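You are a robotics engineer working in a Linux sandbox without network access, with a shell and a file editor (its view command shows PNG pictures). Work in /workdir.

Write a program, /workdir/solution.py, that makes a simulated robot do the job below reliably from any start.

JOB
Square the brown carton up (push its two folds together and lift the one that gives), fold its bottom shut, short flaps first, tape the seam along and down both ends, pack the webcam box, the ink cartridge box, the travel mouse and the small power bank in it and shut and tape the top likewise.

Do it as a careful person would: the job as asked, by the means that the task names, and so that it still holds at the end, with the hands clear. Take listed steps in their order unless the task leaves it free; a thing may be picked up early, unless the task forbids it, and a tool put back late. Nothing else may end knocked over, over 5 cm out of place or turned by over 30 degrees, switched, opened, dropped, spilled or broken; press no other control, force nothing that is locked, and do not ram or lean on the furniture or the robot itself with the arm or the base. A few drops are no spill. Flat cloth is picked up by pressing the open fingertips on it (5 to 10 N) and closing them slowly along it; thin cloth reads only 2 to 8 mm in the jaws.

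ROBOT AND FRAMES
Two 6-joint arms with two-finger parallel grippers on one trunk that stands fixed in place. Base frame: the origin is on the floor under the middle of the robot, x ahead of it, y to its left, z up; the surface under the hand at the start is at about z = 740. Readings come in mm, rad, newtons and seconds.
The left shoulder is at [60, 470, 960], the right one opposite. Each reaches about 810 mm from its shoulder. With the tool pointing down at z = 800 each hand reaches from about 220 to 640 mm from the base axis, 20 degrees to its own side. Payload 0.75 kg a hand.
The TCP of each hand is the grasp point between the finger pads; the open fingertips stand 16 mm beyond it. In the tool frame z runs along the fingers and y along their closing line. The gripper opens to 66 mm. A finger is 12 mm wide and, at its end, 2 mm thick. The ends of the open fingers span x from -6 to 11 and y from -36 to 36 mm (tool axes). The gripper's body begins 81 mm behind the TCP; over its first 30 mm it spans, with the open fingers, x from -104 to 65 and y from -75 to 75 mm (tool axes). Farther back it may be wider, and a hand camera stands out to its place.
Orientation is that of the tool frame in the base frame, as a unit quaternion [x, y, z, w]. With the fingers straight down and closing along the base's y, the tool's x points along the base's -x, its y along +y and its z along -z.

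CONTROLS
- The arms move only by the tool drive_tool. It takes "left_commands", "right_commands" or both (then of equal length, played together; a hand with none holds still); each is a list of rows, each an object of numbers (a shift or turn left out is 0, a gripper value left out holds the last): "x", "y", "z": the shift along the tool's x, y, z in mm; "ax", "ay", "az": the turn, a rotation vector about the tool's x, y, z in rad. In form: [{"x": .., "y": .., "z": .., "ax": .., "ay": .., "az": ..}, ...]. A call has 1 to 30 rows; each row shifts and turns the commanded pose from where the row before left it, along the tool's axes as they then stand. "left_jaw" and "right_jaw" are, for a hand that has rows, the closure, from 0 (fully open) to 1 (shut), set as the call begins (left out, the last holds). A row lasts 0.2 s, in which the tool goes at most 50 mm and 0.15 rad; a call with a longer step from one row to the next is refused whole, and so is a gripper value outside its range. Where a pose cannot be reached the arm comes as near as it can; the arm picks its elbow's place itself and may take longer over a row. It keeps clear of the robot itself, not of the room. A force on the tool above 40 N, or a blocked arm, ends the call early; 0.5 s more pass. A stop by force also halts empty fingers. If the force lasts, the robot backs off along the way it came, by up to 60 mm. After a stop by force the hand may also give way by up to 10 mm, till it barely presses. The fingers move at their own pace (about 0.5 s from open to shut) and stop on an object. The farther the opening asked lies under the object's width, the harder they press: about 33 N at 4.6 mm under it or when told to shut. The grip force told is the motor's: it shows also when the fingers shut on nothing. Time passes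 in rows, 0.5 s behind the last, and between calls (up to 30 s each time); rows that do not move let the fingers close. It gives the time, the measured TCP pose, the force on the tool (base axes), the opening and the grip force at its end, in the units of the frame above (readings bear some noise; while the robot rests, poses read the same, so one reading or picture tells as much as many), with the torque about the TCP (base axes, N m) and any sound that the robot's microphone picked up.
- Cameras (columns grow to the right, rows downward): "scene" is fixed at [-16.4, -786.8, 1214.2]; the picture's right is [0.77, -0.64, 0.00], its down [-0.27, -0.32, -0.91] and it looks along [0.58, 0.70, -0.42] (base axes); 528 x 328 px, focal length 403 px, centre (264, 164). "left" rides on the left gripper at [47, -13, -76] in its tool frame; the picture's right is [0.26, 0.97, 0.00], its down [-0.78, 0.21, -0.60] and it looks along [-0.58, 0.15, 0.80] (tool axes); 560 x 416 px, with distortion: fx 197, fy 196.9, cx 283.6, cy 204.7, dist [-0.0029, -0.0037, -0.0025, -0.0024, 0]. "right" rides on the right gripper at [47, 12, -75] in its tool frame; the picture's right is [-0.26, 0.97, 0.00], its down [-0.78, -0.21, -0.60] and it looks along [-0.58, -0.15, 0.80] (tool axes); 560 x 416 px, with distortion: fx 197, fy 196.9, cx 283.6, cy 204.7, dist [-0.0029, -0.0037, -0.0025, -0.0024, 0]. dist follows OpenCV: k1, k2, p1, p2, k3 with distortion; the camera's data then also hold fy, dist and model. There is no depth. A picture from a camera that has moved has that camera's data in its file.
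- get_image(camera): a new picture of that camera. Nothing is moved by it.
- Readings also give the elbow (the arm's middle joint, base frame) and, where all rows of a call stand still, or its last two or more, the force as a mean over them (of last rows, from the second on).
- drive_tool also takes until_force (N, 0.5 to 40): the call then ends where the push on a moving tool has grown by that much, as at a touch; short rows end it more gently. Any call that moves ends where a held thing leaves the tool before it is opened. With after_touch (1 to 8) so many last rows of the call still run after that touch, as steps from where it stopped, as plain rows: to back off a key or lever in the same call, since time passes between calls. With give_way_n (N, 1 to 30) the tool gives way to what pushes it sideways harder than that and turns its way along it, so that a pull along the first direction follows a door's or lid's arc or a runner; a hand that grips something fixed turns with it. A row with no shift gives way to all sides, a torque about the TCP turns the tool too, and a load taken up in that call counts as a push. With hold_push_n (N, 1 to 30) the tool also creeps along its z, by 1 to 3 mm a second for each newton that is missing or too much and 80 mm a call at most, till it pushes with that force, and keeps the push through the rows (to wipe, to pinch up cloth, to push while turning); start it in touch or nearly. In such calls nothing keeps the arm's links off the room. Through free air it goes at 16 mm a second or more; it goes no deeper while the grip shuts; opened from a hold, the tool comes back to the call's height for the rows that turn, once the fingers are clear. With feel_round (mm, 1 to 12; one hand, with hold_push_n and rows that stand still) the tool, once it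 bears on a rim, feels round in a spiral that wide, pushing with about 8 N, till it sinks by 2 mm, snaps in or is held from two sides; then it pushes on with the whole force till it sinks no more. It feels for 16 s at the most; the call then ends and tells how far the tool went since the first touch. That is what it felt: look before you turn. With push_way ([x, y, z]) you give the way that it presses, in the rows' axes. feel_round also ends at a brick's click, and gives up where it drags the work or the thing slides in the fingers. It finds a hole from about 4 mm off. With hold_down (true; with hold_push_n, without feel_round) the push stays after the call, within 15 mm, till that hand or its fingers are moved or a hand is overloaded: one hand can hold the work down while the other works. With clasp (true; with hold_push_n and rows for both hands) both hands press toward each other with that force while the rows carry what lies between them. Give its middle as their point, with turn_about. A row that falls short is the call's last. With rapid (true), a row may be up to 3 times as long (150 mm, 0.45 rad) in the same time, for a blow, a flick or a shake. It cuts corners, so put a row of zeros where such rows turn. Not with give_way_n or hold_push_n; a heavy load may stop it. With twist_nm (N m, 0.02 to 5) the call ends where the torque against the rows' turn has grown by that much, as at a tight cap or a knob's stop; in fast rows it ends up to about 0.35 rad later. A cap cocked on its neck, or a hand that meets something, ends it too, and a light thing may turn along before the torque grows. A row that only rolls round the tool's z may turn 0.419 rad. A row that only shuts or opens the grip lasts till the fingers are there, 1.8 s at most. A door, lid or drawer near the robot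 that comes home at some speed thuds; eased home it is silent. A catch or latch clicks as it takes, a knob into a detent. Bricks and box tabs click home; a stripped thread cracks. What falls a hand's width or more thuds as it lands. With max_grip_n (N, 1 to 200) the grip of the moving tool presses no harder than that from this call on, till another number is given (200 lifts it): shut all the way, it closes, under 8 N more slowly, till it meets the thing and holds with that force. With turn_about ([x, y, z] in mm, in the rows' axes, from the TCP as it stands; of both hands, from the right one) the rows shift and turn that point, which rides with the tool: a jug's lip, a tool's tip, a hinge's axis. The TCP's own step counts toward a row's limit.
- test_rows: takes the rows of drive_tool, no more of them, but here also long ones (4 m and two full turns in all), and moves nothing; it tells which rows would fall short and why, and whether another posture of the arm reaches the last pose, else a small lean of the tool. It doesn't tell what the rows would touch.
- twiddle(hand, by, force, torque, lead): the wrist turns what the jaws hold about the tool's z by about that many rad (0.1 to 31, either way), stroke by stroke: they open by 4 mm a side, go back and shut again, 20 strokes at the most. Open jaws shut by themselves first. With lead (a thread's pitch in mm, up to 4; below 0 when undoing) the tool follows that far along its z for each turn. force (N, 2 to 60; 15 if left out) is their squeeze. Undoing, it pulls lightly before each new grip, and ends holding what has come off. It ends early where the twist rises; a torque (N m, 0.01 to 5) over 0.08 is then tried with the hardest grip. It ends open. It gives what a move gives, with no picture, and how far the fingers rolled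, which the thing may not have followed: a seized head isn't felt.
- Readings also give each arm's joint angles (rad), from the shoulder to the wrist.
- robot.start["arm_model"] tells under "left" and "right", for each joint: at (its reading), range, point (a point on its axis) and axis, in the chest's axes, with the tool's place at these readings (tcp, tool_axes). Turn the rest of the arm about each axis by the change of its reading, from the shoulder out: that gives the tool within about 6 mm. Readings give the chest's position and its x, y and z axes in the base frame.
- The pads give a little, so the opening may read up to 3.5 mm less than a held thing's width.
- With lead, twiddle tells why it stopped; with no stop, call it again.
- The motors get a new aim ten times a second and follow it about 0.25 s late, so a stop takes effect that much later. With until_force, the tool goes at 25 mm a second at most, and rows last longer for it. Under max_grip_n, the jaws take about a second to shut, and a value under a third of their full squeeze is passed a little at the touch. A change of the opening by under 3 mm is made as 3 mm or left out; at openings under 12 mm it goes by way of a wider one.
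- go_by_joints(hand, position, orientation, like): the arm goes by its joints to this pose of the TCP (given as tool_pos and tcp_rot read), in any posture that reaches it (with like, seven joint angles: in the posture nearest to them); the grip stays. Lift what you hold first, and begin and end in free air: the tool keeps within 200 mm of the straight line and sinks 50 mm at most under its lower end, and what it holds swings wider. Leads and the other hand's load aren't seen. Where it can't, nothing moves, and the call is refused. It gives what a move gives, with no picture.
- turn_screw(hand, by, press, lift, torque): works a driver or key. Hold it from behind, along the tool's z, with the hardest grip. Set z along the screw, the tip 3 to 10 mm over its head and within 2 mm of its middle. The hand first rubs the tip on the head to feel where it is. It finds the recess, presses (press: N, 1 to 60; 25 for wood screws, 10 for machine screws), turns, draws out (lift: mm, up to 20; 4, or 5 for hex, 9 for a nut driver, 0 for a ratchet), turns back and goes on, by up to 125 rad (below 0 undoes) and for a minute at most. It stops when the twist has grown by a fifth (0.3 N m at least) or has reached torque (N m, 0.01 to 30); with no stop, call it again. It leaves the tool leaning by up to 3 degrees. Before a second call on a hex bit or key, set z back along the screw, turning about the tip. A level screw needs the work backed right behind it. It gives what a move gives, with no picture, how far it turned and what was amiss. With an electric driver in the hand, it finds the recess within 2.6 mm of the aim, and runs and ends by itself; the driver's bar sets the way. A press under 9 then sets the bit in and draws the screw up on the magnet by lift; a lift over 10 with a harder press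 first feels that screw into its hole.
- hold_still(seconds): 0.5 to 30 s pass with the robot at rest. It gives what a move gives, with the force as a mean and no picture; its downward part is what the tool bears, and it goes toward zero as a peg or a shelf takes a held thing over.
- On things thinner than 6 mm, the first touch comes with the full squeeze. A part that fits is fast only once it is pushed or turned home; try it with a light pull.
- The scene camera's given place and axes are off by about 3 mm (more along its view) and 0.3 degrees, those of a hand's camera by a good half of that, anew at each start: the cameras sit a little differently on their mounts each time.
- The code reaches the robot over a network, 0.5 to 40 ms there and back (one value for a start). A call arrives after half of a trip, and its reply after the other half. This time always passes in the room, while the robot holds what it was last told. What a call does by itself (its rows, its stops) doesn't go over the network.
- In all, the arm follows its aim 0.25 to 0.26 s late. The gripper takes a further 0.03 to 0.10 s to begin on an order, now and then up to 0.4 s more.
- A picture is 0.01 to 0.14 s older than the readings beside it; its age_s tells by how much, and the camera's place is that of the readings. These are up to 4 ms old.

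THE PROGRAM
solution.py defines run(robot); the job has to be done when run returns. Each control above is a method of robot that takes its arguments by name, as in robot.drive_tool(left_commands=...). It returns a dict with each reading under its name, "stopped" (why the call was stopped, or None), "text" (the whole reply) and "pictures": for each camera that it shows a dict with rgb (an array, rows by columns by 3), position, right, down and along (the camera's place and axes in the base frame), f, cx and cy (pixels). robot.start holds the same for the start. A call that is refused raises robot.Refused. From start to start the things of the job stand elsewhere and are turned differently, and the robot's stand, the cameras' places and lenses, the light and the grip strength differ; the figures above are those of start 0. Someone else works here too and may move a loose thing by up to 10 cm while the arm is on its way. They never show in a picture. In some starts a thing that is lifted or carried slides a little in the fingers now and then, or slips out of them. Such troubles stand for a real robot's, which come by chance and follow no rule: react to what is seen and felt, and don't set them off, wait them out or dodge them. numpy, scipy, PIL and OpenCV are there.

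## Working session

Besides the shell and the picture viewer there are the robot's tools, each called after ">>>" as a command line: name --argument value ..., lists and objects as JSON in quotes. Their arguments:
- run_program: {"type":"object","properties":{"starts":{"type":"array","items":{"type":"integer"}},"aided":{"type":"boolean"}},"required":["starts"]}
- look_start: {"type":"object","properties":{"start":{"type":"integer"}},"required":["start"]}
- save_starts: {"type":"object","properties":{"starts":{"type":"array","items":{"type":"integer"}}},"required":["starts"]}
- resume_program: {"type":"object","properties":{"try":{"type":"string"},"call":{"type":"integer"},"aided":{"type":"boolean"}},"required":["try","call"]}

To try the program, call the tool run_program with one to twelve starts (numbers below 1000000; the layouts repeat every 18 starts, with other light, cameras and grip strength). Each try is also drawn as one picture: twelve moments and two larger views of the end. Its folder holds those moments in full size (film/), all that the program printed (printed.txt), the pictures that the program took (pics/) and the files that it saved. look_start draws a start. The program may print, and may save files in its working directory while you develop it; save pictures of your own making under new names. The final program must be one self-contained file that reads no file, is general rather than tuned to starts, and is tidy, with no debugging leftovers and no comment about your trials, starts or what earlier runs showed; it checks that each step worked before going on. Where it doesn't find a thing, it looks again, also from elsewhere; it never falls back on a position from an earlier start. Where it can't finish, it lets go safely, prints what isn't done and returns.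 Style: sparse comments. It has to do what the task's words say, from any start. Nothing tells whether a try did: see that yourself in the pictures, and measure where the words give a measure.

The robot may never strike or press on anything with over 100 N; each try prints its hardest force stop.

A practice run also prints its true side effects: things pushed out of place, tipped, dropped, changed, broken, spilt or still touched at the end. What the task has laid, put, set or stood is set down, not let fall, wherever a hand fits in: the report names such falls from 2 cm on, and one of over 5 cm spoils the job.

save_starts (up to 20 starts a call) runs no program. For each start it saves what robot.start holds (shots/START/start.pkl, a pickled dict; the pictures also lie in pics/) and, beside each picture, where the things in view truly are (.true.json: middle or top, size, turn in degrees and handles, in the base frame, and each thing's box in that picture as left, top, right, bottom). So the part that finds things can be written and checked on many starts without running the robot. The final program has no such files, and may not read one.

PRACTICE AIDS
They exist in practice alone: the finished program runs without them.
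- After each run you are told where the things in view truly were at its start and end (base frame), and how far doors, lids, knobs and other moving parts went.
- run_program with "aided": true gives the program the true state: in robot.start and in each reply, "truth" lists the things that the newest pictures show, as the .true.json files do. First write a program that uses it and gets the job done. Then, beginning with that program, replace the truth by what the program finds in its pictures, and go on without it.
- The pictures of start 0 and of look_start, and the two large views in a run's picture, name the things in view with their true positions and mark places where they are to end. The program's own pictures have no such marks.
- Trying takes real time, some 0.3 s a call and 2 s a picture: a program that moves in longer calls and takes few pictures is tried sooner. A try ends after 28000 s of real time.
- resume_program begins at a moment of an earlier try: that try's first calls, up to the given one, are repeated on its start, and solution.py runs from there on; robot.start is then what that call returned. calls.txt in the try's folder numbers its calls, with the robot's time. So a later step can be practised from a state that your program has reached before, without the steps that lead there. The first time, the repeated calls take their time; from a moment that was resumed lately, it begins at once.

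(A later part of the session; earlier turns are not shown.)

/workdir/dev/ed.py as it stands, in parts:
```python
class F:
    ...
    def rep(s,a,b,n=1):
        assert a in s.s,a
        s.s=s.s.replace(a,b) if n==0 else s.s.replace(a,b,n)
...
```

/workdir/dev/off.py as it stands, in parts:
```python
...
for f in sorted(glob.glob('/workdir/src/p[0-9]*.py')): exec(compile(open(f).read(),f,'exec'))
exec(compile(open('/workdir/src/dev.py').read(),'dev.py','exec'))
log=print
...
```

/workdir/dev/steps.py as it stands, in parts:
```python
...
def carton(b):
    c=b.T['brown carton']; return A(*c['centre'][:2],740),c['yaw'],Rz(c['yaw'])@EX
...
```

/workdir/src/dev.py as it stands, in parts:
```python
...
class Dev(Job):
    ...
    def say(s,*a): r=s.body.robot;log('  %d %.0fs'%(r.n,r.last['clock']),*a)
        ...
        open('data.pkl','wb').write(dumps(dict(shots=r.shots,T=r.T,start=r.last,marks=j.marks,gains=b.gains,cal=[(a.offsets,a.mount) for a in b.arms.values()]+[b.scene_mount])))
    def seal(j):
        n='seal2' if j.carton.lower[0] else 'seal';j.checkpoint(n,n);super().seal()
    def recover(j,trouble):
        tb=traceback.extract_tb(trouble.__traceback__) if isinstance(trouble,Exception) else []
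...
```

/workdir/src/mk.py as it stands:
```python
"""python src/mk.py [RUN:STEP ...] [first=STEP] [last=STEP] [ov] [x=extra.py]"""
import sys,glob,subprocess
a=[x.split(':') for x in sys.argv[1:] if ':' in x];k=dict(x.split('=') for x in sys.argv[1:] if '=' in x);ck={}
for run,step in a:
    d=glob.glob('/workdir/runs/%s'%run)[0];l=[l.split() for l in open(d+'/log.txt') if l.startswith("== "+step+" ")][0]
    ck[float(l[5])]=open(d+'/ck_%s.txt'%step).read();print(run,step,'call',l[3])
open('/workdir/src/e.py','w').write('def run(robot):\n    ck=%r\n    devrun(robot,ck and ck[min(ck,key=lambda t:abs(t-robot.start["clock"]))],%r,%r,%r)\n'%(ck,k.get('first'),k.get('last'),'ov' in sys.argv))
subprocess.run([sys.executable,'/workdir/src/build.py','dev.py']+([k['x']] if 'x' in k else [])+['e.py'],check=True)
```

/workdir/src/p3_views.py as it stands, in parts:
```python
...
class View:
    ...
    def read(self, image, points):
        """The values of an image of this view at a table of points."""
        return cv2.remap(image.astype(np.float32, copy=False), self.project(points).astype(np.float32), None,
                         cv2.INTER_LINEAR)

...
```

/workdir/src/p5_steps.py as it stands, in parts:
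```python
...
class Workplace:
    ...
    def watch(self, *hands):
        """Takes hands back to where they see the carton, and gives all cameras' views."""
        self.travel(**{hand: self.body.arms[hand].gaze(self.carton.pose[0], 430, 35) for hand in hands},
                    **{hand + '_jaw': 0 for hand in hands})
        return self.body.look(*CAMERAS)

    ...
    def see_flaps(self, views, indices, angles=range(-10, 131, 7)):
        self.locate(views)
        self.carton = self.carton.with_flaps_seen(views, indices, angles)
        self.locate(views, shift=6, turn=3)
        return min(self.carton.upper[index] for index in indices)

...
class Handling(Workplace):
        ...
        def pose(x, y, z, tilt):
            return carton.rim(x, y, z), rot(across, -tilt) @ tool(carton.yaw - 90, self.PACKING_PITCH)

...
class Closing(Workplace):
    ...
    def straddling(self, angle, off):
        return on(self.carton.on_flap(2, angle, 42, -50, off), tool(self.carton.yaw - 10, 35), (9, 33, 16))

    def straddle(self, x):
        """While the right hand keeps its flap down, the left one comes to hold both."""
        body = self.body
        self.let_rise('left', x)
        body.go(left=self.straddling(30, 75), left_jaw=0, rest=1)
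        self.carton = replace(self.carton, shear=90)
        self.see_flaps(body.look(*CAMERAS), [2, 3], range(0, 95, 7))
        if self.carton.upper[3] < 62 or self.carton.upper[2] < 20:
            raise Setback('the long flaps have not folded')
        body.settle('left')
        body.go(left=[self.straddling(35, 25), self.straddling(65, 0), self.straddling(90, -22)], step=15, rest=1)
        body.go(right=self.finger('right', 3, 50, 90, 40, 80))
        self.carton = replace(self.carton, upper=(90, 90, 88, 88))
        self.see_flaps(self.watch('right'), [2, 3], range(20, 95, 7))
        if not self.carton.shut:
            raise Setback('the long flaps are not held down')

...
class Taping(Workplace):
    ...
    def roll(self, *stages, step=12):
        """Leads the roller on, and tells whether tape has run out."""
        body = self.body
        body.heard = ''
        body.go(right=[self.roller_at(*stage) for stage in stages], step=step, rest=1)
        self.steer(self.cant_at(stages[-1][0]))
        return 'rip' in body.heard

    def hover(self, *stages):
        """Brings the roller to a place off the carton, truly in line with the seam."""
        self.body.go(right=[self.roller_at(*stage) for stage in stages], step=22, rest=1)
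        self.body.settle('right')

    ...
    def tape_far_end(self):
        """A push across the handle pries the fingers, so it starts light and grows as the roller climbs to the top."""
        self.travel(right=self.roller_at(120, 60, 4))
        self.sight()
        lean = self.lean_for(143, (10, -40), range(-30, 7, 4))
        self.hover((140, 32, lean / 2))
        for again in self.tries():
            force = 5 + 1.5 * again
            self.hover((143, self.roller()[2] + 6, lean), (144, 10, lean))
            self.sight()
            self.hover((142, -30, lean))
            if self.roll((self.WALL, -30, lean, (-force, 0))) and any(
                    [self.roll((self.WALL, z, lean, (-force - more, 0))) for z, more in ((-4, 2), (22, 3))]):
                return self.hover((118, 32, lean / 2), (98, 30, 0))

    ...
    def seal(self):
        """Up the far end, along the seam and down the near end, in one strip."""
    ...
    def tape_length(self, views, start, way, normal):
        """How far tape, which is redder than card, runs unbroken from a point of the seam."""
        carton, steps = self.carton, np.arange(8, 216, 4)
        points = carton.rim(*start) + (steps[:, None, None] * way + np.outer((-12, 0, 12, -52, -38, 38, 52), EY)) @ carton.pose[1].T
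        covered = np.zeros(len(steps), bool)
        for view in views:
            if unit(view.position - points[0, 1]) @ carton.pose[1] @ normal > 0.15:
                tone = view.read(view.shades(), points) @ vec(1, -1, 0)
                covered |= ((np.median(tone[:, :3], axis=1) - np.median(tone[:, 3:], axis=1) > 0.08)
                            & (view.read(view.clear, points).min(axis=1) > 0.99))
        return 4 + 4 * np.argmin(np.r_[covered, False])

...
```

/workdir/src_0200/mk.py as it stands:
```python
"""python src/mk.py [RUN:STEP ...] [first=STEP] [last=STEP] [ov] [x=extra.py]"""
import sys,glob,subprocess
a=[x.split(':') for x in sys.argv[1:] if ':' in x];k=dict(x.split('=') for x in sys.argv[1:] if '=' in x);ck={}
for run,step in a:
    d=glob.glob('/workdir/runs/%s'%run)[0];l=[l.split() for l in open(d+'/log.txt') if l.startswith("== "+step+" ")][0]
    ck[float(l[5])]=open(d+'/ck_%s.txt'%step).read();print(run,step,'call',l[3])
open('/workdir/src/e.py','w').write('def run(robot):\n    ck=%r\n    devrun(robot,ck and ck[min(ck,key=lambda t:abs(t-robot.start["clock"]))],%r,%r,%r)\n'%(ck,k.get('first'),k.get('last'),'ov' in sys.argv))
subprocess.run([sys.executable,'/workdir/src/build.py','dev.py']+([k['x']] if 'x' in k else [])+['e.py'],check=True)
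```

View /workdir/v/a.png

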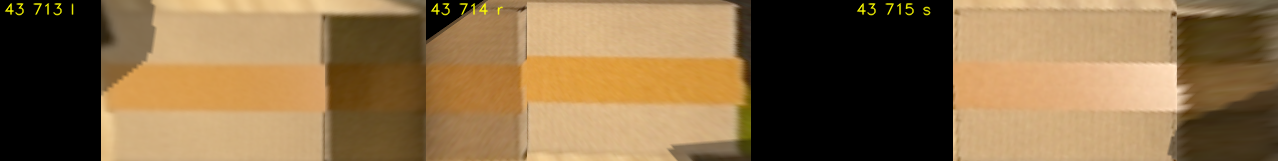

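```bash
cd /workdir; export OMP_NUM_THREADS=1 OPENBLAS_NUM_THREADS=1; cat > /tmp/e3.py <<'E'
exec(open('dev/ed.py').read())
with F('src/p5_steps.py') as f:
    f.rep('''        self.see_flaps(self.watch('right'), [2, 3], range(20, 95, 7))
        if not self.carton.shut:
            raise''','''        height = (body.pose('left')[0] - self.straddling(90, 0)[0])[2]
        if self.see_flaps(self.watch('right'), [3], range(20, 95, 7)) < 62 or height > 16:
            raise''')
    f.rep("self.hover((142, -30, lean))\n            if self.roll((self.WALL, -30, lean","self.hover((142, -27, lean))\n            if self.roll((self.WALL, -27, lean")
    f.rep("((-4, 2), (22, 3))]","((0, 2), (20 - lean / 4, 3))]")
    f.rep("return 4 + 4 * np.argmin(np.r_[covered, False])","return 4 + 4 * int(np.argmin(np.r_[covered, False]))")
with F('src/dev.py') as f:
    f.rep("    def seal(j):\n","    def seal(j):\n        j.say('straddle height %.0f'%(j.body.pose('left')[0]-j.straddling(90,0)[0])[2])\n")
E
python /tmp/e3.py; python src/mk.py; python dev/smoke.py | tail -1
```

```text
(no output)
```

>>> run_program --starts '[55,58,60,62,64,66,69,57]' --aided true

```text
start 55: the program ran to its end; ended at 1384 s after 1075 calls; force stops 0; side effects: spares gun is still touched; picture: runs/080_start55/film.png
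truly, at the start (base frame, mm): brown carton middle [420.0, -216.0, 742.0], turned -55.0 degrees; webcam box middle [617.0, 78.0, 765.0], turned 76.0 degrees; brown carton inside top [384.0, -241.0, 818.0], turned -55.0 degrees; ink cartridge box middle [528.0, 145.0, 764.0], turned 119.0 degrees; travel mouse middle [489.0, 10.0, 756.0], turned -97.0 degrees; small power bank middle [328.0, 130.0, 751.0], turned 38.0 degrees; brown carton left bottom flap middle [331.0, -235.0, 748.0], turned to 0.0 degrees (shut 90.0, open 0.0); brown carton left wall middle [400.0, -187.0, 748.0], turned to 2.0 degrees (shut 90.0, open 0.0); brown carton front bottom flap middle [347.0, -266.0, 742.0], turned to 0.0 degrees (shut 90.0, open 0.0); brown carton left top flap middle [470.0, -139.0, 748.0], turned to 0.0 degrees (shut 90.0, open 0.0); brown carton front top flap middle [494.0, -165.0, 742.0], turned to 0.0 degrees (shut 90.0, open 0.0); brown carton back bottom flap middle [432.0, -390.0, 751.0], turned to 0.0 degrees (shut 90.0, open 0.0); brown carton back wall middle [506.0, -339.0, 751.0], turned to 178.0 degrees (shut 90.0, open 0.0); brown carton right bottom flap middle [456.0, -416.0, 744.0], turned to -0.0 degrees (shut 90.0, open 0.0); brown carton back top flap middle [579.0, -289.0, 751.0], turned to 0.0 degrees (shut 90.0, open 0.0); brown carton right wall middle [526.0, -368.0, 744.0], turned to 2.0 degrees (shut 90.0, open 0.0)
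truly, at the end (base frame, mm): brown carton middle [400.0, -9.0, 792.0], turned -28.0 degrees; blue tape gun middle [323.0, -82.0, 1012.0], turned -119.0 degrees; brown carton front top flap middle [383.0, -43.0, 843.0], turned to 90.3 degrees (shut 90.0, open 0.0); brown carton left top flap middle [302.0, -43.0, 839.0], turned to 90.0 degrees (shut 90.0, open 0.0); brown carton back top flap middle [351.0, -114.0, 843.0], turned to 90.0 degrees (shut 90.0, open 0.0); brown carton right top flap middle [431.0, -114.0, 839.0], turned to 89.9 degrees (shut 90.0, open 0.0); brown carton left wall middle [268.0, -26.0, 792.0], turned to 88.1 degrees (shut 90.0, open 0.0); brown carton right wall middle [465.0, -131.0, 792.0], turned to 88.1 degrees (shut 90.0, open 0.0); brown carton back wall middle [333.0, -147.0, 792.0], turned to 91.9 degrees (shut 90.0, open 0.0); brown carton back bottom flap middle [351.0, -114.0, 742.0], turned to 90.0 degrees (shut 90.0, open 0.0)
truly, parts that move: brown carton left bottom flap turns from 90 (shut) to 0 (open) degrees: 0 at the start, 0 to 149.5 on the way, 89.7 at the end; brown carton left wall turns from 90 (shut) to 0 (open) degrees: 2 at the start, 2 to 135 on the way, 88.1 at the end; brown carton front bottom flap turns from 90 (shut) to 0 (open) degrees: 0 at the start, 0 to 90.4 on the way, 90 at the end; brown carton left top flap turns from 90 (shut) to 0 (open) degrees: 0 at the start, 0 to 144.8 on the way, 90 at the end; brown carton front top flap turns from 90 (shut) to 0 (open) degrees: 0 at the start, -4 to 90.3 on the way, 90.3 at the end; brown carton back bottom flap turns from 90 (shut) to 0 (open) degrees: 0 at the start, -11 to 90.4 on the way, 90 at the end; brown carton back wall turns from 90 (shut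) to 0 (open) degrees: 178 at the start, 45 to 178 on the way, 91.9 at the end; brown carton right bottom flap turns from 90 (shut) to 0 (open) degrees: -0 at the start, -0 to 153.5 on the way, 89.7 at the end
Setback: a pose was out of reach
Setback: the tape gun is not seen in the hand
Setback: a pose was out of reach
Setback: the tape gun is not seen in the hand

start 58: the program ran to its end; ended at 954 s after 757 calls; force stops 0; side effects: none; picture: runs/080_start58/film.png
truly, at the start (base frame, mm): webcam box middle [596.0, 143.0, 765.0], turned 161.0 degrees; brown carton inside top [366.0, -159.0, 818.0], turned -103.0 degrees; ink cartridge box middle [443.0, 174.0, 764.0], turned 15.0 degrees; travel mouse middle [478.0, 58.0, 756.0], turned 117.0 degrees; small power bank middle [306.0, 55.0, 751.0], turned -76.0 degrees; brown carton left bottom flap middle [335.0, -116.0, 748.0], turned to 0.0 degrees (shut 90.0, open 0.0); brown carton front bottom flap middle [323.0, -149.0, 742.0], turned to 0.0 degrees (shut 90.0, open 0.0); brown carton left wall middle [418.0, -134.0, 748.0], turned to 2.0 degrees (shut 90.0, open 0.0); brown carton back bottom flap middle [290.0, -295.0, 751.0], turned to 0.0 degrees (shut 90.0, open 0.0); brown carton back wall middle [377.0, -315.0, 751.0], turned to 178.0 degrees (shut 90.0, open 0.0); brown carton left top flap middle [501.0, -153.0, 748.0], turned to 0.0 degrees (shut 90.0, open 0.0); brown carton front top flap middle [497.0, -188.0, 742.0], turned to 0.0 degrees (shut 90.0, open 0.0); brown carton back top flap middle [464.0, -335.0, 751.0], turned to 0.0 degrees (shut 90.0, open 0.0)
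truly, at the end (base frame, mm): brown carton middle [398.0, 13.0, 792.0], turned -28.0 degrees; blue tape gun middle [451.0, -548.0, 769.0], turned -3.0 degrees; brown carton left top flap middle [300.0, -20.0, 839.0], turned to 90.1 degrees (shut 90.0, open 0.0); brown carton left wall middle [266.0, -4.0, 792.0], turned to 87.8 degrees (shut 90.0, open 0.0); brown carton front top flap middle [380.0, -21.0, 843.0], turned to 90.3 degrees (shut 90.0, open 0.0); black power plug middle [517.0, -759.0, 746.0], turned -90.0 degrees; brown carton back top flap middle [349.0, -91.0, 843.0], turned to 90.3 degrees (shut 90.0, open 0.0); black power lead middle [422.0, -790.0, 743.0]; black power plug middle [517.0, -821.0, 746.0], turned -90.0 degrees; brown carton right top flap middle [429.0, -92.0, 839.0], turned to 90.0 degrees (shut 90.0, open 0.0); brown carton back wall middle [331.0, -125.0, 792.0], turned to 92.2 degrees (shut 90.0, open 0.0); yellow network plug middle [518.0, -889.0, 746.0], turned -90.0 degrees
truly, parts that move: brown carton left bottom flap turns from 90 (shut) to 0 (open) degrees: 0 at the start, 0 to 150.7 on the way, 89.7 at the end; brown carton front bottom flap turns from 90 (shut) to 0 (open) degrees: 0 at the start, -7 to 90.4 on the way, 90 at the end; brown carton left wall turns from 90 (shut) to 0 (open) degrees: 2 at the start, 2 to 135 on the way, 87.8 at the end; brown carton back bottom flap turns from 90 (shut) to 0 (open) degrees: 0 at the start, -12.3 to 90.4 on the way, 90 at the end; brown carton back wall turns from 90 (shut) to 0 (open) degrees: 178 at the start, 45 to 178 on the way, 92.2 at the end; brown carton left top flap turns from 90 (shut) to 0 (open) degrees: 0 at the start, 0 to 151.4 on the way, 90.1 at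 the end; brown carton front top flap turns from 90 (shut) to 0 (open) degrees: 0 at the start, -2.4 to 90.3 on the way, 90.3 at the end; brown carton back top flap turns from 90 (shut) to 0 (open) degrees: 0 at the start, -12.9 to 90.4 on the way, 90.3 at the end

start 60: the program ran to its end; ended at 541 s after 407 calls; force stops 0; side effects: none; picture: runs/080_start60/film.png
truly, at the start (base frame, mm): brown carton middle [367.0, -114.0, 742.0], turned -70.0 degrees; webcam box middle [579.0, 77.0, 765.0], turned -1.0 degrees; brown carton inside top [325.0, -129.0, 818.0], turned -70.0 degrees; ink cartridge box middle [552.0, 168.0, 764.0], turned -17.0 degrees; travel mouse middle [376.0, 103.0, 756.0], turned -111.0 degrees; small power bank middle [312.0, 232.0, 751.0], turned 55.0 degrees; brown carton back wall middle [418.0, -255.0, 751.0], turned to 178.0 degrees (shut 90.0, open 0.0); brown carton back bottom flap middle [335.0, -285.0, 751.0], turned to 0.0 degrees (shut 90.0, open 0.0); brown carton right wall middle [430.0, -289.0, 744.0], turned to 2.0 degrees (shut 90.0, open 0.0); brown carton back top flap middle [502.0, -225.0, 751.0], turned to 0.0 degrees (shut 90.0, open 0.0); brown carton right bottom flap middle [350.0, -317.0, 744.0], turned to -0.0 degrees (shut 90.0, open 0.0); brown carton left wall middle [355.0, -81.0, 748.0], turned to 2.0 degrees (shut 90.0, open 0.0); brown carton front bottom flap middle [284.0, -144.0, 742.0], turned to 0.0 degrees (shut 90.0, open 0.0); brown carton front top flap middle [451.0, -84.0, 742.0], turned to 0.0 degrees (shut 90.0, open 0.0); brown carton left bottom flap middle [275.0, -110.0, 748.0], turned to 0.0 degrees (shut 90.0, open 0.0); brown carton left top flap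 middle [435.0, -52.0, 748.0], turned to 0.0 degrees (shut 90.0, open 0.0)
truly, at the end (base frame, mm): webcam box middle [579.0, 77.0, 765.0], turned -1.0 degrees; brown carton inside top [325.0, -129.0, 818.0], turned -70.0 degrees; ink cartridge box middle [313.0, 268.0, 764.0], turned 0.0 degrees; travel mouse middle [422.0, 398.0, 756.0], turned 1.0 degrees; small power bank middle [506.0, 284.0, 751.0], turned 0.0 degrees; brown carton left top flap middle [435.0, -52.0, 748.0], turned to 0.0 degrees (shut 90.0, open 0.0); brown carton front top flap middle [451.0, -84.0, 742.0], turned to 0.0 degrees (shut 90.0, open 0.0); leaflet middle [763.0, -121.0, 873.0], turned -92.0 degrees; brown carton back bottom flap middle [335.0, -285.0, 751.0], turned to 0.0 degrees (shut 90.0, open 0.0); brown carton right bottom flap middle [350.0, -317.0, 744.0], turned to -0.0 degrees (shut 90.0, open 0.0); brown carton left wall middle [355.0, -81.0, 748.0], turned to 2.0 degrees (shut 90.0, open 0.0); brown carton back wall middle [418.0, -255.0, 751.0], turned to 178.0 degrees (shut 90.0, open 0.0); brown carton front bottom flap middle [284.0, -144.0, 742.0], turned to 0.0 degrees (shut 90.0, open 0.0); brown carton right wall middle [430.0, -289.0, 744.0], turned to 2.0 degrees (shut 90.0, open 0.0); brown carton back top flap middle [502.0, -225.0, 751.0], turned to 0.0 degrees (shut 90.0, open 0.0); brown carton left bottom flap middle [275.0, -110.0, 748.0], turned to 0.0 degrees (shut 90.0, open 0.0)
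truly, parts that move: brown carton back wall turns from 90 (shut) to 0 (open) degrees: 178 at the start, 178 to 178 on the way, 178 at the end; brown carton back bottom flap turns from 90 (shut) to 0 (open) degrees: 0 at the start, 0 to 0 on the way, 0 at the end; brown carton right wall turns from 90 (shut) to 0 (open) degrees: 2 at the start, 2 to 2 on the way, 2 at the end; brown carton back top flap turns from 90 (shut) to 0 (open) degrees: 0 at the start, 0 to 0 on the way, 0 at the end; brown carton right bottom flap turns from 90 (shut) to 0 (open) degrees: -0 at the start, -0 to -0 on the way, -0 at the end; brown carton left wall turns from 90 (shut) to 0 (open) degrees: 2 at the start, 2 to 2 on the way, 2 at the end; brown carton front bottom flap turns from 90 (shut) to 0 (open) degrees: 0 at the start, 0 to 0 on the way, 0 at the end; brown carton front top flap turns from 90 (shut) to 0 (open) degrees: 0 at the start, 0 to 0 on the way, 0 at the end
Setback: the webcam box could not be gripped
Setback: the webcam box could not be gripped
Setback: the webcam box could not be gripped
Setback: the webcam box could not be gripped

start 62: the program ran to its end; ended at 918 s after 723 calls; force stops 0; side effects: none; picture: runs/080_start62/film.png
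truly, at the start (base frame, mm): brown carton middle [434.0, -68.0, 742.0], turned -61.0 degrees; webcam box middle [614.0, 366.0, 765.0], turned -97.0 degrees; brown carton inside top [395.0, -90.0, 818.0], turned -61.0 degrees; ink cartridge box middle [332.0, 173.0, 764.0], turned 7.0 degrees; travel mouse middle [474.0, 183.0, 756.0], turned -59.0 degrees; small power bank middle [583.0, 162.0, 751.0], turned -104.0 degrees; brown carton left bottom flap middle [343.0, -79.0, 748.0], turned to 0.0 degrees (shut 90.0, open 0.0); brown carton front bottom flap middle [356.0, -112.0, 742.0], turned to 0.0 degrees (shut 90.0, open 0.0); brown carton back bottom flap middle [429.0, -243.0, 751.0], turned to 0.0 degrees (shut 90.0, open 0.0); brown carton left wall middle [417.0, -38.0, 748.0], turned to 2.0 degrees (shut 90.0, open 0.0); brown carton right bottom flap middle [450.0, -271.0, 744.0], turned to -0.0 degrees (shut 90.0, open 0.0); brown carton back wall middle [507.0, -199.0, 751.0], turned to 178.0 degrees (shut 90.0, open 0.0); brown carton right wall middle [524.0, -230.0, 744.0], turned to 2.0 degrees (shut 90.0, open 0.0); brown carton left top flap middle [491.0, 4.0, 748.0], turned to 0.0 degrees (shut 90.0, open 0.0); brown carton front top flap middle [512.0, -25.0, 742.0], turned to 0.0 degrees (shut 90.0, open 0.0); brown carton back top flap middle [584.0, -156.0, 751.0], turned to 0.0 degrees (shut 90.0, open 0.0)
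truly, at the end (base frame, mm): brown carton middle [399.0, 11.0, 792.0], turned -30.0 degrees; blue tape gun middle [507.0, -471.0, 769.0], turned 13.0 degrees; brown carton left top flap middle [298.0, -19.0, 839.0], turned to 90.0 degrees (shut 90.0, open 0.0); black power plug middle [517.0, -659.0, 746.0], turned -90.0 degrees; brown carton left wall middle [265.0, -1.0, 792.0], turned to 89.2 degrees (shut 90.0, open 0.0); brown carton front top flap middle [380.0, -22.0, 843.0], turned to 90.3 degrees (shut 90.0, open 0.0); black power lead middle [422.0, -690.0, 743.0]; black power plug middle [517.0, -721.0, 746.0], turned -90.0 degrees; brown carton back top flap middle [344.0, -90.0, 843.0], turned to 90.2 degrees (shut 90.0, open 0.0); brown carton right top flap middle [426.0, -93.0, 839.0], turned to 90.0 degrees (shut 90.0, open 0.0); yellow network plug middle [518.0, -789.0, 746.0], turned -90.0 degrees; brown carton back wall middle [325.0, -123.0, 792.0], turned to 90.8 degrees (shut 90.0, open 0.0); brown carton back bottom flap middle [344.0, -90.0, 742.0], turned to 90.0 degrees (shut 90.0, open 0.0); yellow network lead middle [387.0, -820.0, 743.0]; yellow network plug middle [518.0, -851.0, 746.0], turned -90.0 degrees
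truly, parts that move: brown carton left bottom flap turns from 90 (shut) to 0 (open) degrees: 0 at the start, 0 to 152.1 on the way, 89.7 at the end; brown carton front bottom flap turns from 90 (shut) to 0 (open) degrees: 0 at the start, -6.4 to 90.4 on the way, 90 at the end; brown carton back bottom flap turns from 90 (shut) to 0 (open) degrees: 0 at the start, -12 to 90.4 on the way, 90 at the end; brown carton left wall turns from 90 (shut) to 0 (open) degrees: 2 at the start, 2 to 135 on the way, 89.2 at the end; brown carton right bottom flap turns from 90 (shut) to 0 (open) degrees: -0 at the start, -0 to 153.1 on the way, 89.7 at the end; brown carton back wall turns from 90 (shut) to 0 (open) degrees: 178 at the start, 45 to 178 on the way, 90.8 at the end; brown carton right wall turns from 90 (shut) to 0 (open) degrees: 2 at the start, 2 to 135 on the way, 89.2 at the end; brown carton left top flap turns from 90 (shut) to 0 (open) degrees: 0 at the start, 0 to 150.3 on the way, 90 at the end

start 64: the program ran to its end; ended at 1294 s after 1001 calls; force stops 0; side effects: spares carton back top is still touched; spares carton front top is still touched; spares gun is still touched; picture: runs/080_start64/film.png
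truly, at the start (base frame, mm): brown carton middle [395.0, -124.0, 742.0], turned -119.0 degrees; webcam box middle [564.0, 194.0, 765.0], turned -143.0 degrees; brown carton inside top [356.0, -102.0, 818.0], turned -119.0 degrees; ink cartridge box middle [433.0, 246.0, 764.0], turned -122.0 degrees; travel mouse middle [336.0, 131.0, 756.0], turned -59.0 degrees; small power bank middle [535.0, 56.0, 751.0], turned -89.0 degrees; brown carton back bottom flap middle [244.0, -212.0, 751.0], turned to 0.0 degrees (shut 90.0, open 0.0); brown carton back wall middle [322.0, -255.0, 751.0], turned to 178.0 degrees (shut 90.0, open 0.0); brown carton front bottom flap middle [317.0, -81.0, 742.0], turned to 0.0 degrees (shut 90.0, open 0.0); brown carton left bottom flap middle [337.0, -52.0, 748.0], turned to 0.0 degrees (shut 90.0, open 0.0); brown carton left wall middle [412.0, -93.0, 748.0], turned to 2.0 degrees (shut 90.0, open 0.0); brown carton back top flap middle [400.0, -298.0, 751.0], turned to 0.0 degrees (shut 90.0, open 0.0); brown carton front top flap middle [472.0, -167.0, 742.0], turned to 0.0 degrees (shut 90.0, open 0.0); brown carton left top flap middle [486.0, -134.0, 748.0], turned to 0.0 degrees (shut 90.0, open 0.0)
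truly, at the end (base frame, mm): brown carton middle [403.0, 3.0, 792.0], turned -29.0 degrees; brown carton front top flap middle [385.0, -31.0, 843.0], turned to 90.3 degrees (shut 90.0, open 0.0); brown carton back top flap middle [348.0, -99.0, 843.0], turned to 90.3 degrees (shut 90.0, open 0.0); brown carton left top flap middle [302.0, -29.0, 839.0], turned to 90.0 degrees (shut 90.0, open 0.0); blue tape gun middle [141.0, 48.0, 919.0], turned -25.0 degrees; brown carton back wall middle [330.0, -133.0, 792.0], turned to 90.4 degrees (shut 90.0, open 0.0); brown carton left wall middle [268.0, -11.0, 792.0], turned to 89.6 degrees (shut 90.0, open 0.0); leaflet middle [765.0, -108.0, 873.0], turned -93.0 degrees
truly, parts that move: brown carton back bottom flap turns from 90 (shut) to 0 (open) degrees: 0 at the start, -12.3 to 90.5 on the way, 90 at the end; brown carton back wall turns from 90 (shut) to 0 (open) degrees: 178 at the start, 45 to 178 on the way, 90.4 at the end; brown carton front bottom flap turns from 90 (shut) to 0 (open) degrees: 0 at the start, -2.4 to 90.4 on the way, 90 at the end; brown carton left bottom flap turns from 90 (shut) to 0 (open) degrees: 0 at the start, 0 to 149.2 on the way, 89.7 at the end; brown carton left wall turns from 90 (shut) to 0 (open) degrees: 2 at the start, 2 to 135 on the way, 89.6 at the end; brown carton back top flap turns from 90 (shut) to 0 (open) degrees: 0 at the start, -13.4 to 90.4 on the way, 90.3 at the end; brown carton front top flap turns from 90 (shut) to 0 (open) degrees: 0 at the start, -0.9 to 90.6 on the way, 90.3 at the end; brown carton left top flap turns from 90 (shut) to 0 (open) degrees: 0 at the start, 0 to 150.6 on the way, 90 at the end
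Setback: the tape gun is not seen in the hand
Setback: the tape gun is not seen in the hand
Setback: the tape gun is not seen in the hand
Setback: a pose was out of reach

start 66: the program ran to its end; ended at 1122 s after 854 calls; force stops 0; side effects: spares carton left is still touched; spares gun is still touched; picture: runs/080_start66/film.png
truly, at the start (base frame, mm): brown carton middle [378.0, -85.0, 742.0], turned -90.0 degrees; webcam box middle [570.0, 50.0, 765.0], turned 130.0 degrees; brown carton inside top [333.0, -85.0, 818.0], turned -90.0 degrees; ink cartridge box middle [380.0, 220.0, 764.0], turned 66.0 degrees; travel mouse middle [430.0, 61.0, 756.0], turned 87.0 degrees; small power bank middle [529.0, 251.0, 751.0], turned -70.0 degrees; brown carton back wall middle [378.0, -235.0, 751.0], turned to 178.0 degrees (shut 90.0, open 0.0); brown carton back top flap middle [467.0, -235.0, 751.0], turned to 0.0 degrees (shut 90.0, open 0.0); brown carton left wall middle [378.0, -50.0, 748.0], turned to 2.0 degrees (shut 90.0, open 0.0); brown carton back bottom flap middle [289.0, -235.0, 751.0], turned to 0.0 degrees (shut 90.0, open 0.0); brown carton front top flap middle [467.0, -85.0, 742.0], turned to 0.0 degrees (shut 90.0, open 0.0); brown carton front bottom flap middle [289.0, -85.0, 742.0], turned to 0.0 degrees (shut 90.0, open 0.0); brown carton left top flap middle [463.0, -50.0, 748.0], turned to 0.0 degrees (shut 90.0, open 0.0); brown carton left bottom flap middle [293.0, -50.0, 748.0], turned to 0.0 degrees (shut 90.0, open 0.0); blue tape gun middle [412.0, -486.0, 769.0], turned 10.0 degrees; leaflet middle [777.0, -160.0, 873.0], turned -90.0 degrees
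truly, at the end (base frame, mm): brown carton middle [334.0, 44.0, 792.0], turned -25.0 degrees; blue tape gun middle [401.0, -95.0, 977.0], turned -31.0 degrees; brown carton front top flap middle [318.0, 9.0, 843.0], turned to 89.9 degrees (shut 90.0, open 0.0); brown carton right top flap middle [371.0, -59.0, 839.0], turned to 89.7 degrees (shut 90.0, open 0.0); brown carton back top flap middle [291.0, -63.0, 843.0], turned to 89.5 degrees (shut 90.0, open 0.0); brown carton left top flap middle [239.0, 5.0, 839.0], turned to 90.1 degrees (shut 90.0, open 0.0); brown carton right wall middle [406.0, -74.0, 792.0], turned to 87.6 degrees (shut 90.0, open 0.0); brown carton back wall middle [275.0, -98.0, 792.0], turned to 92.4 degrees (shut 90.0, open 0.0)
truly, parts that move: brown carton back wall turns from 90 (shut) to 0 (open) degrees: 178 at the start, 45 to 178 on the way, 92.4 at the end; brown carton back top flap turns from 90 (shut) to 0 (open) degrees: 0 at the start, -13 to 90.3 on the way, 89.5 at the end; brown carton left wall turns from 90 (shut) to 0 (open) degrees: 2 at the start, 2 to 135 on the way, 87.6 at the end; brown carton back bottom flap turns from 90 (shut) to 0 (open) degrees: 0 at the start, -12.5 to 90.3 on the way, 90 at the end; brown carton front top flap turns from 90 (shut) to 0 (open) degrees: 0 at the start, -1.4 to 90.3 on the way, 89.9 at the end; brown carton front bottom flap turns from 90 (shut) to 0 (open) degrees: 0 at the start, 0 to 90.4 on the way, 90 at the end; brown carton left top flap turns from 90 (shut) to 0 (open) degrees: 0 at the start, 0 to 151.3 on the way, 90.1 at the end; brown carton left bottom flap turns from 90 (shut) to 0 (open) degrees: 0 at the start, 0 to 149.4 on the way, 89.7 at the end
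Setback: the tape gun is not seen in the hand
Setback: the tape gun is not seen in the hand
Setback: a pose was out of reach
Setback: stopped in row 6 (left hand): the held thing left the tool; the commanded pose is now the measured one

start 69: the program ran to its end; ended at 1162 s after 898 calls; force stops 0; side effects: spares carton back top is still touched; spares carton front top is still touched; picture: runs/080_start69/film.png
truly, at the start (base frame, mm): brown carton middle [346.0, -28.0, 742.0], turned -85.0 degrees; webcam box middle [334.0, 293.0, 765.0], turned -170.0 degrees; brown carton inside top [301.0, -32.0, 818.0], turned -85.0 degrees; ink cartridge box middle [662.0, 168.0, 764.0], turned 14.0 degrees; travel mouse middle [507.0, 159.0, 756.0], turned -113.0 degrees; small power bank middle [324.0, 163.0, 751.0], turned 112.0 degrees; brown carton back wall middle [358.0, -178.0, 751.0], turned to 178.0 degrees (shut 90.0, open 0.0); brown carton left wall middle [343.0, 7.0, 748.0], turned to 2.0 degrees (shut 90.0, open 0.0); brown carton back bottom flap middle [269.0, -185.0, 751.0], turned to 0.0 degrees (shut 90.0, open 0.0); brown carton front bottom flap middle [257.0, -35.0, 742.0], turned to 0.0 degrees (shut 90.0, open 0.0); brown carton left bottom flap middle [258.0, 0.0, 748.0], turned to 0.0 degrees (shut 90.0, open 0.0); brown carton back top flap middle [446.0, -171.0, 751.0], turned to 0.0 degrees (shut 90.0, open 0.0); brown carton front top flap middle [434.0, -21.0, 742.0], turned to 0.0 degrees (shut 90.0, open 0.0); brown carton left top flap middle [428.0, 13.0, 748.0], turned to 0.0 degrees (shut 90.0, open 0.0); leaflet middle [710.0, -127.0, 873.0], turned -102.0 degrees
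truly, at the end (base frame, mm): brown carton middle [400.0, -3.0, 792.0], turned -30.0 degrees; brown carton left top flap middle [301.0, -33.0, 839.0], turned to 89.8 degrees (shut 90.0, open 0.0); brown carton front top flap middle [381.0, -36.0, 843.0], turned to 90.1 degrees (shut 90.0, open 0.0); brown carton back top flap middle [347.0, -106.0, 843.0], turned to 90.1 degrees (shut 90.0, open 0.0); brown carton left wall middle [267.0, -15.0, 792.0], turned to 87.7 degrees (shut 90.0, open 0.0); blue tape gun middle [486.0, -429.0, 769.0], turned 94.0 degrees; brown carton back wall middle [328.0, -139.0, 792.0], turned to 92.3 degrees (shut 90.0, open 0.0); black power plug middle [517.0, -659.0, 746.0], turned -90.0 degrees; black power lead middle [422.0, -690.0, 743.0]; leaflet middle [710.0, -127.0, 873.0], turned -102.0 degrees; black power plug middle [517.0, -721.0, 746.0], turned -90.0 degrees
truly, parts that move: brown carton back wall turns from 90 (shut) to 0 (open) degrees: 178 at the start, 45 to 178 on the way, 92.3 at the end; brown carton left wall turns from 90 (shut) to 0 (open) degrees: 2 at the start, 2 to 135 on the way, 87.7 at the end; brown carton back bottom flap turns from 90 (shut) to 0 (open) degrees: 0 at the start, -12.9 to 90.5 on the way, 90 at the end; brown carton front bottom flap turns from 90 (shut) to 0 (open) degrees: 0 at the start, -3.1 to 90.5 on the way, 90 at the end; brown carton left bottom flap turns from 90 (shut) to 0 (open) degrees: 0 at the start, 0 to 148.7 on the way, 89.7 at the end; brown carton back top flap turns from 90 (shut) to 0 (open) degrees: 0 at the start, -11.3 to 90.3 on the way, 90.1 at the end; brown carton front top flap turns from 90 (shut) to 0 (open) degrees: 0 at the start, -1.3 to 90.3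 on the way, 90.1 at the end; brown carton left top flap turns from 90 (shut) to 0 (open) degrees: 0 at the start, 0 to 148.2 on the way, 89.8 at the end
Setback: the tape gun is not seen in the hand
Setback: the tape gun is not seen in the hand
Setback: a pose was out of reach
Setback: a pose was out of reach

start 57: the program ran to its end; ended at 983 s after 719 calls; force stops 0; side effects: spares carton back bottom is still touched; picture: runs/080_start57/film.png
truly, at the start (base frame, mm): webcam box middle [380.0, -76.0, 765.0], turned 39.0 degrees; brown carton inside top [402.0, -325.0, 818.0], turned -68.0 degrees; ink cartridge box middle [496.0, 39.0, 764.0], turned 60.0 degrees; travel mouse middle [546.0, -101.0, 756.0], turned -38.0 degrees; small power bank middle [367.0, 50.0, 751.0], turned -72.0 degrees; brown carton left bottom flap middle [351.0, -308.0, 748.0], turned to 0.0 degrees (shut 90.0, open 0.0); brown carton front bottom flap middle [361.0, -342.0, 742.0], turned to 0.0 degrees (shut 90.0, open 0.0); folded red t-shirt middle [520.0, 420.0, 771.0], turned -89.0 degrees; brown carton left wall middle [430.0, -276.0, 748.0], turned to 2.0 degrees (shut 90.0, open 0.0); folded cream t-shirt middle [523.0, 424.0, 750.0], turned -91.0 degrees; brown carton back bottom flap middle [416.0, -481.0, 751.0], turned to 0.0 degrees (shut 90.0, open 0.0); brown carton back wall middle [499.0, -448.0, 751.0], turned to 178.0 degrees (shut 90.0, open 0.0); brown carton right bottom flap middle [433.0, -512.0, 744.0], turned to -0.0 degrees (shut 90.0, open 0.0); brown carton left top flap middle [509.0, -245.0, 748.0], turned to 0.0 degrees (shut 90.0, open 0.0); brown carton front top flap middle [526.0, -276.0, 742.0], turned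 to 0.0 degrees (shut 90.0, open 0.0); brown carton right wall middle [512.0, -481.0, 744.0], turned to 2.0 degrees (shut 90.0, open 0.0)
truly, at the end (base frame, mm): brown carton middle [356.0, -123.0, 866.0], turned -30.0 degrees; brown carton inside top [394.0, -56.0, 911.0], turned -30.0 degrees; travel mouse middle [653.0, 272.0, 756.0], turned 50.0 degrees; brown carton left bottom flap middle [332.0, -22.0, 913.0], turned to 90.2 degrees (shut 90.0, open 0.0); brown carton front bottom flap middle [375.0, -89.0, 917.0], turned to 90.0 degrees (shut 90.0, open 0.0); brown carton back bottom flap middle [419.0, -26.0, 917.0], turned to 90.3 degrees (shut 90.0, open 0.0); brown carton left wall middle [299.0, -2.0, 866.0], turned to 87.4 degrees (shut 90.0, open 0.0); blue tape gun middle [501.0, -735.0, 769.0], turned 26.0 degrees; brown carton back wall middle [437.0, 8.0, 866.0], turned to 92.6 degrees (shut 90.0, open 0.0); brown carton right bottom flap middle [462.0, -93.0, 913.0], turned to 90.7 degrees (shut 90.0, open 0.0); brown carton left top flap middle [299.0, -2.0, 782.0], turned to 0.0 degrees (shut 90.0, open 0.0); brown carton right wall middle [494.0, -113.0, 866.0], turned to 87.4 degrees (shut 90.0, open 0.0); brown carton front top flap middle [356.0, -122.0, 778.0], turned to 1.2 degrees (shut 90.0, open 0.0); black power plug middle [567.0, -909.0, 746.0], turned -90.0 degrees; black power lead middle [472.0, -940.0, 743.0]; brown carton right top flap middle [494.0, -113.0, 782.0], turned to -0.0 degrees (shut 90.0, open 0.0)
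truly, parts that move: brown carton left bottom flap turns from 90 (shut) to 0 (open) degrees: 0 at the start, 0 to 150.1 on the way, 90.2 at the end; brown carton front bottom flap turns from 90 (shut) to 0 (open) degrees: 0 at the start, -1.7 to 90.4 on the way, 90 at the end; brown carton left wall turns from 90 (shut) to 0 (open) degrees: 2 at the start, 2 to 135 on the way, 87.4 at the end; brown carton back bottom flap turns from 90 (shut) to 0 (open) degrees: 0 at the start, -11.8 to 90.4 on the way, 90.3 at the end; brown carton back wall turns from 90 (shut) to 0 (open) degrees: 178 at the start, 45 to 178 on the way, 92.6 at the end; brown carton right bottom flap turns from 90 (shut) to 0 (open) degrees: -0 at the start, -0 to 151.8 on the way, 90.7 at the end; brown carton left top flap turns from 90 (shut) to 0 (open) degrees: 0 at the start, 0 to 0 on the way, 0 at the end; brown carton front top flap turns from 90 (shut) to 0 (open) degrees: 0 at the start, -3.2 to 3.4 on the way, 1.2 at the end
Setback: the tape gun is not seen in the hand
Setback: the tape does not take
Setback: the tape gun is not seen in the hand
Setback: the tape gun is not seen in the hand
```

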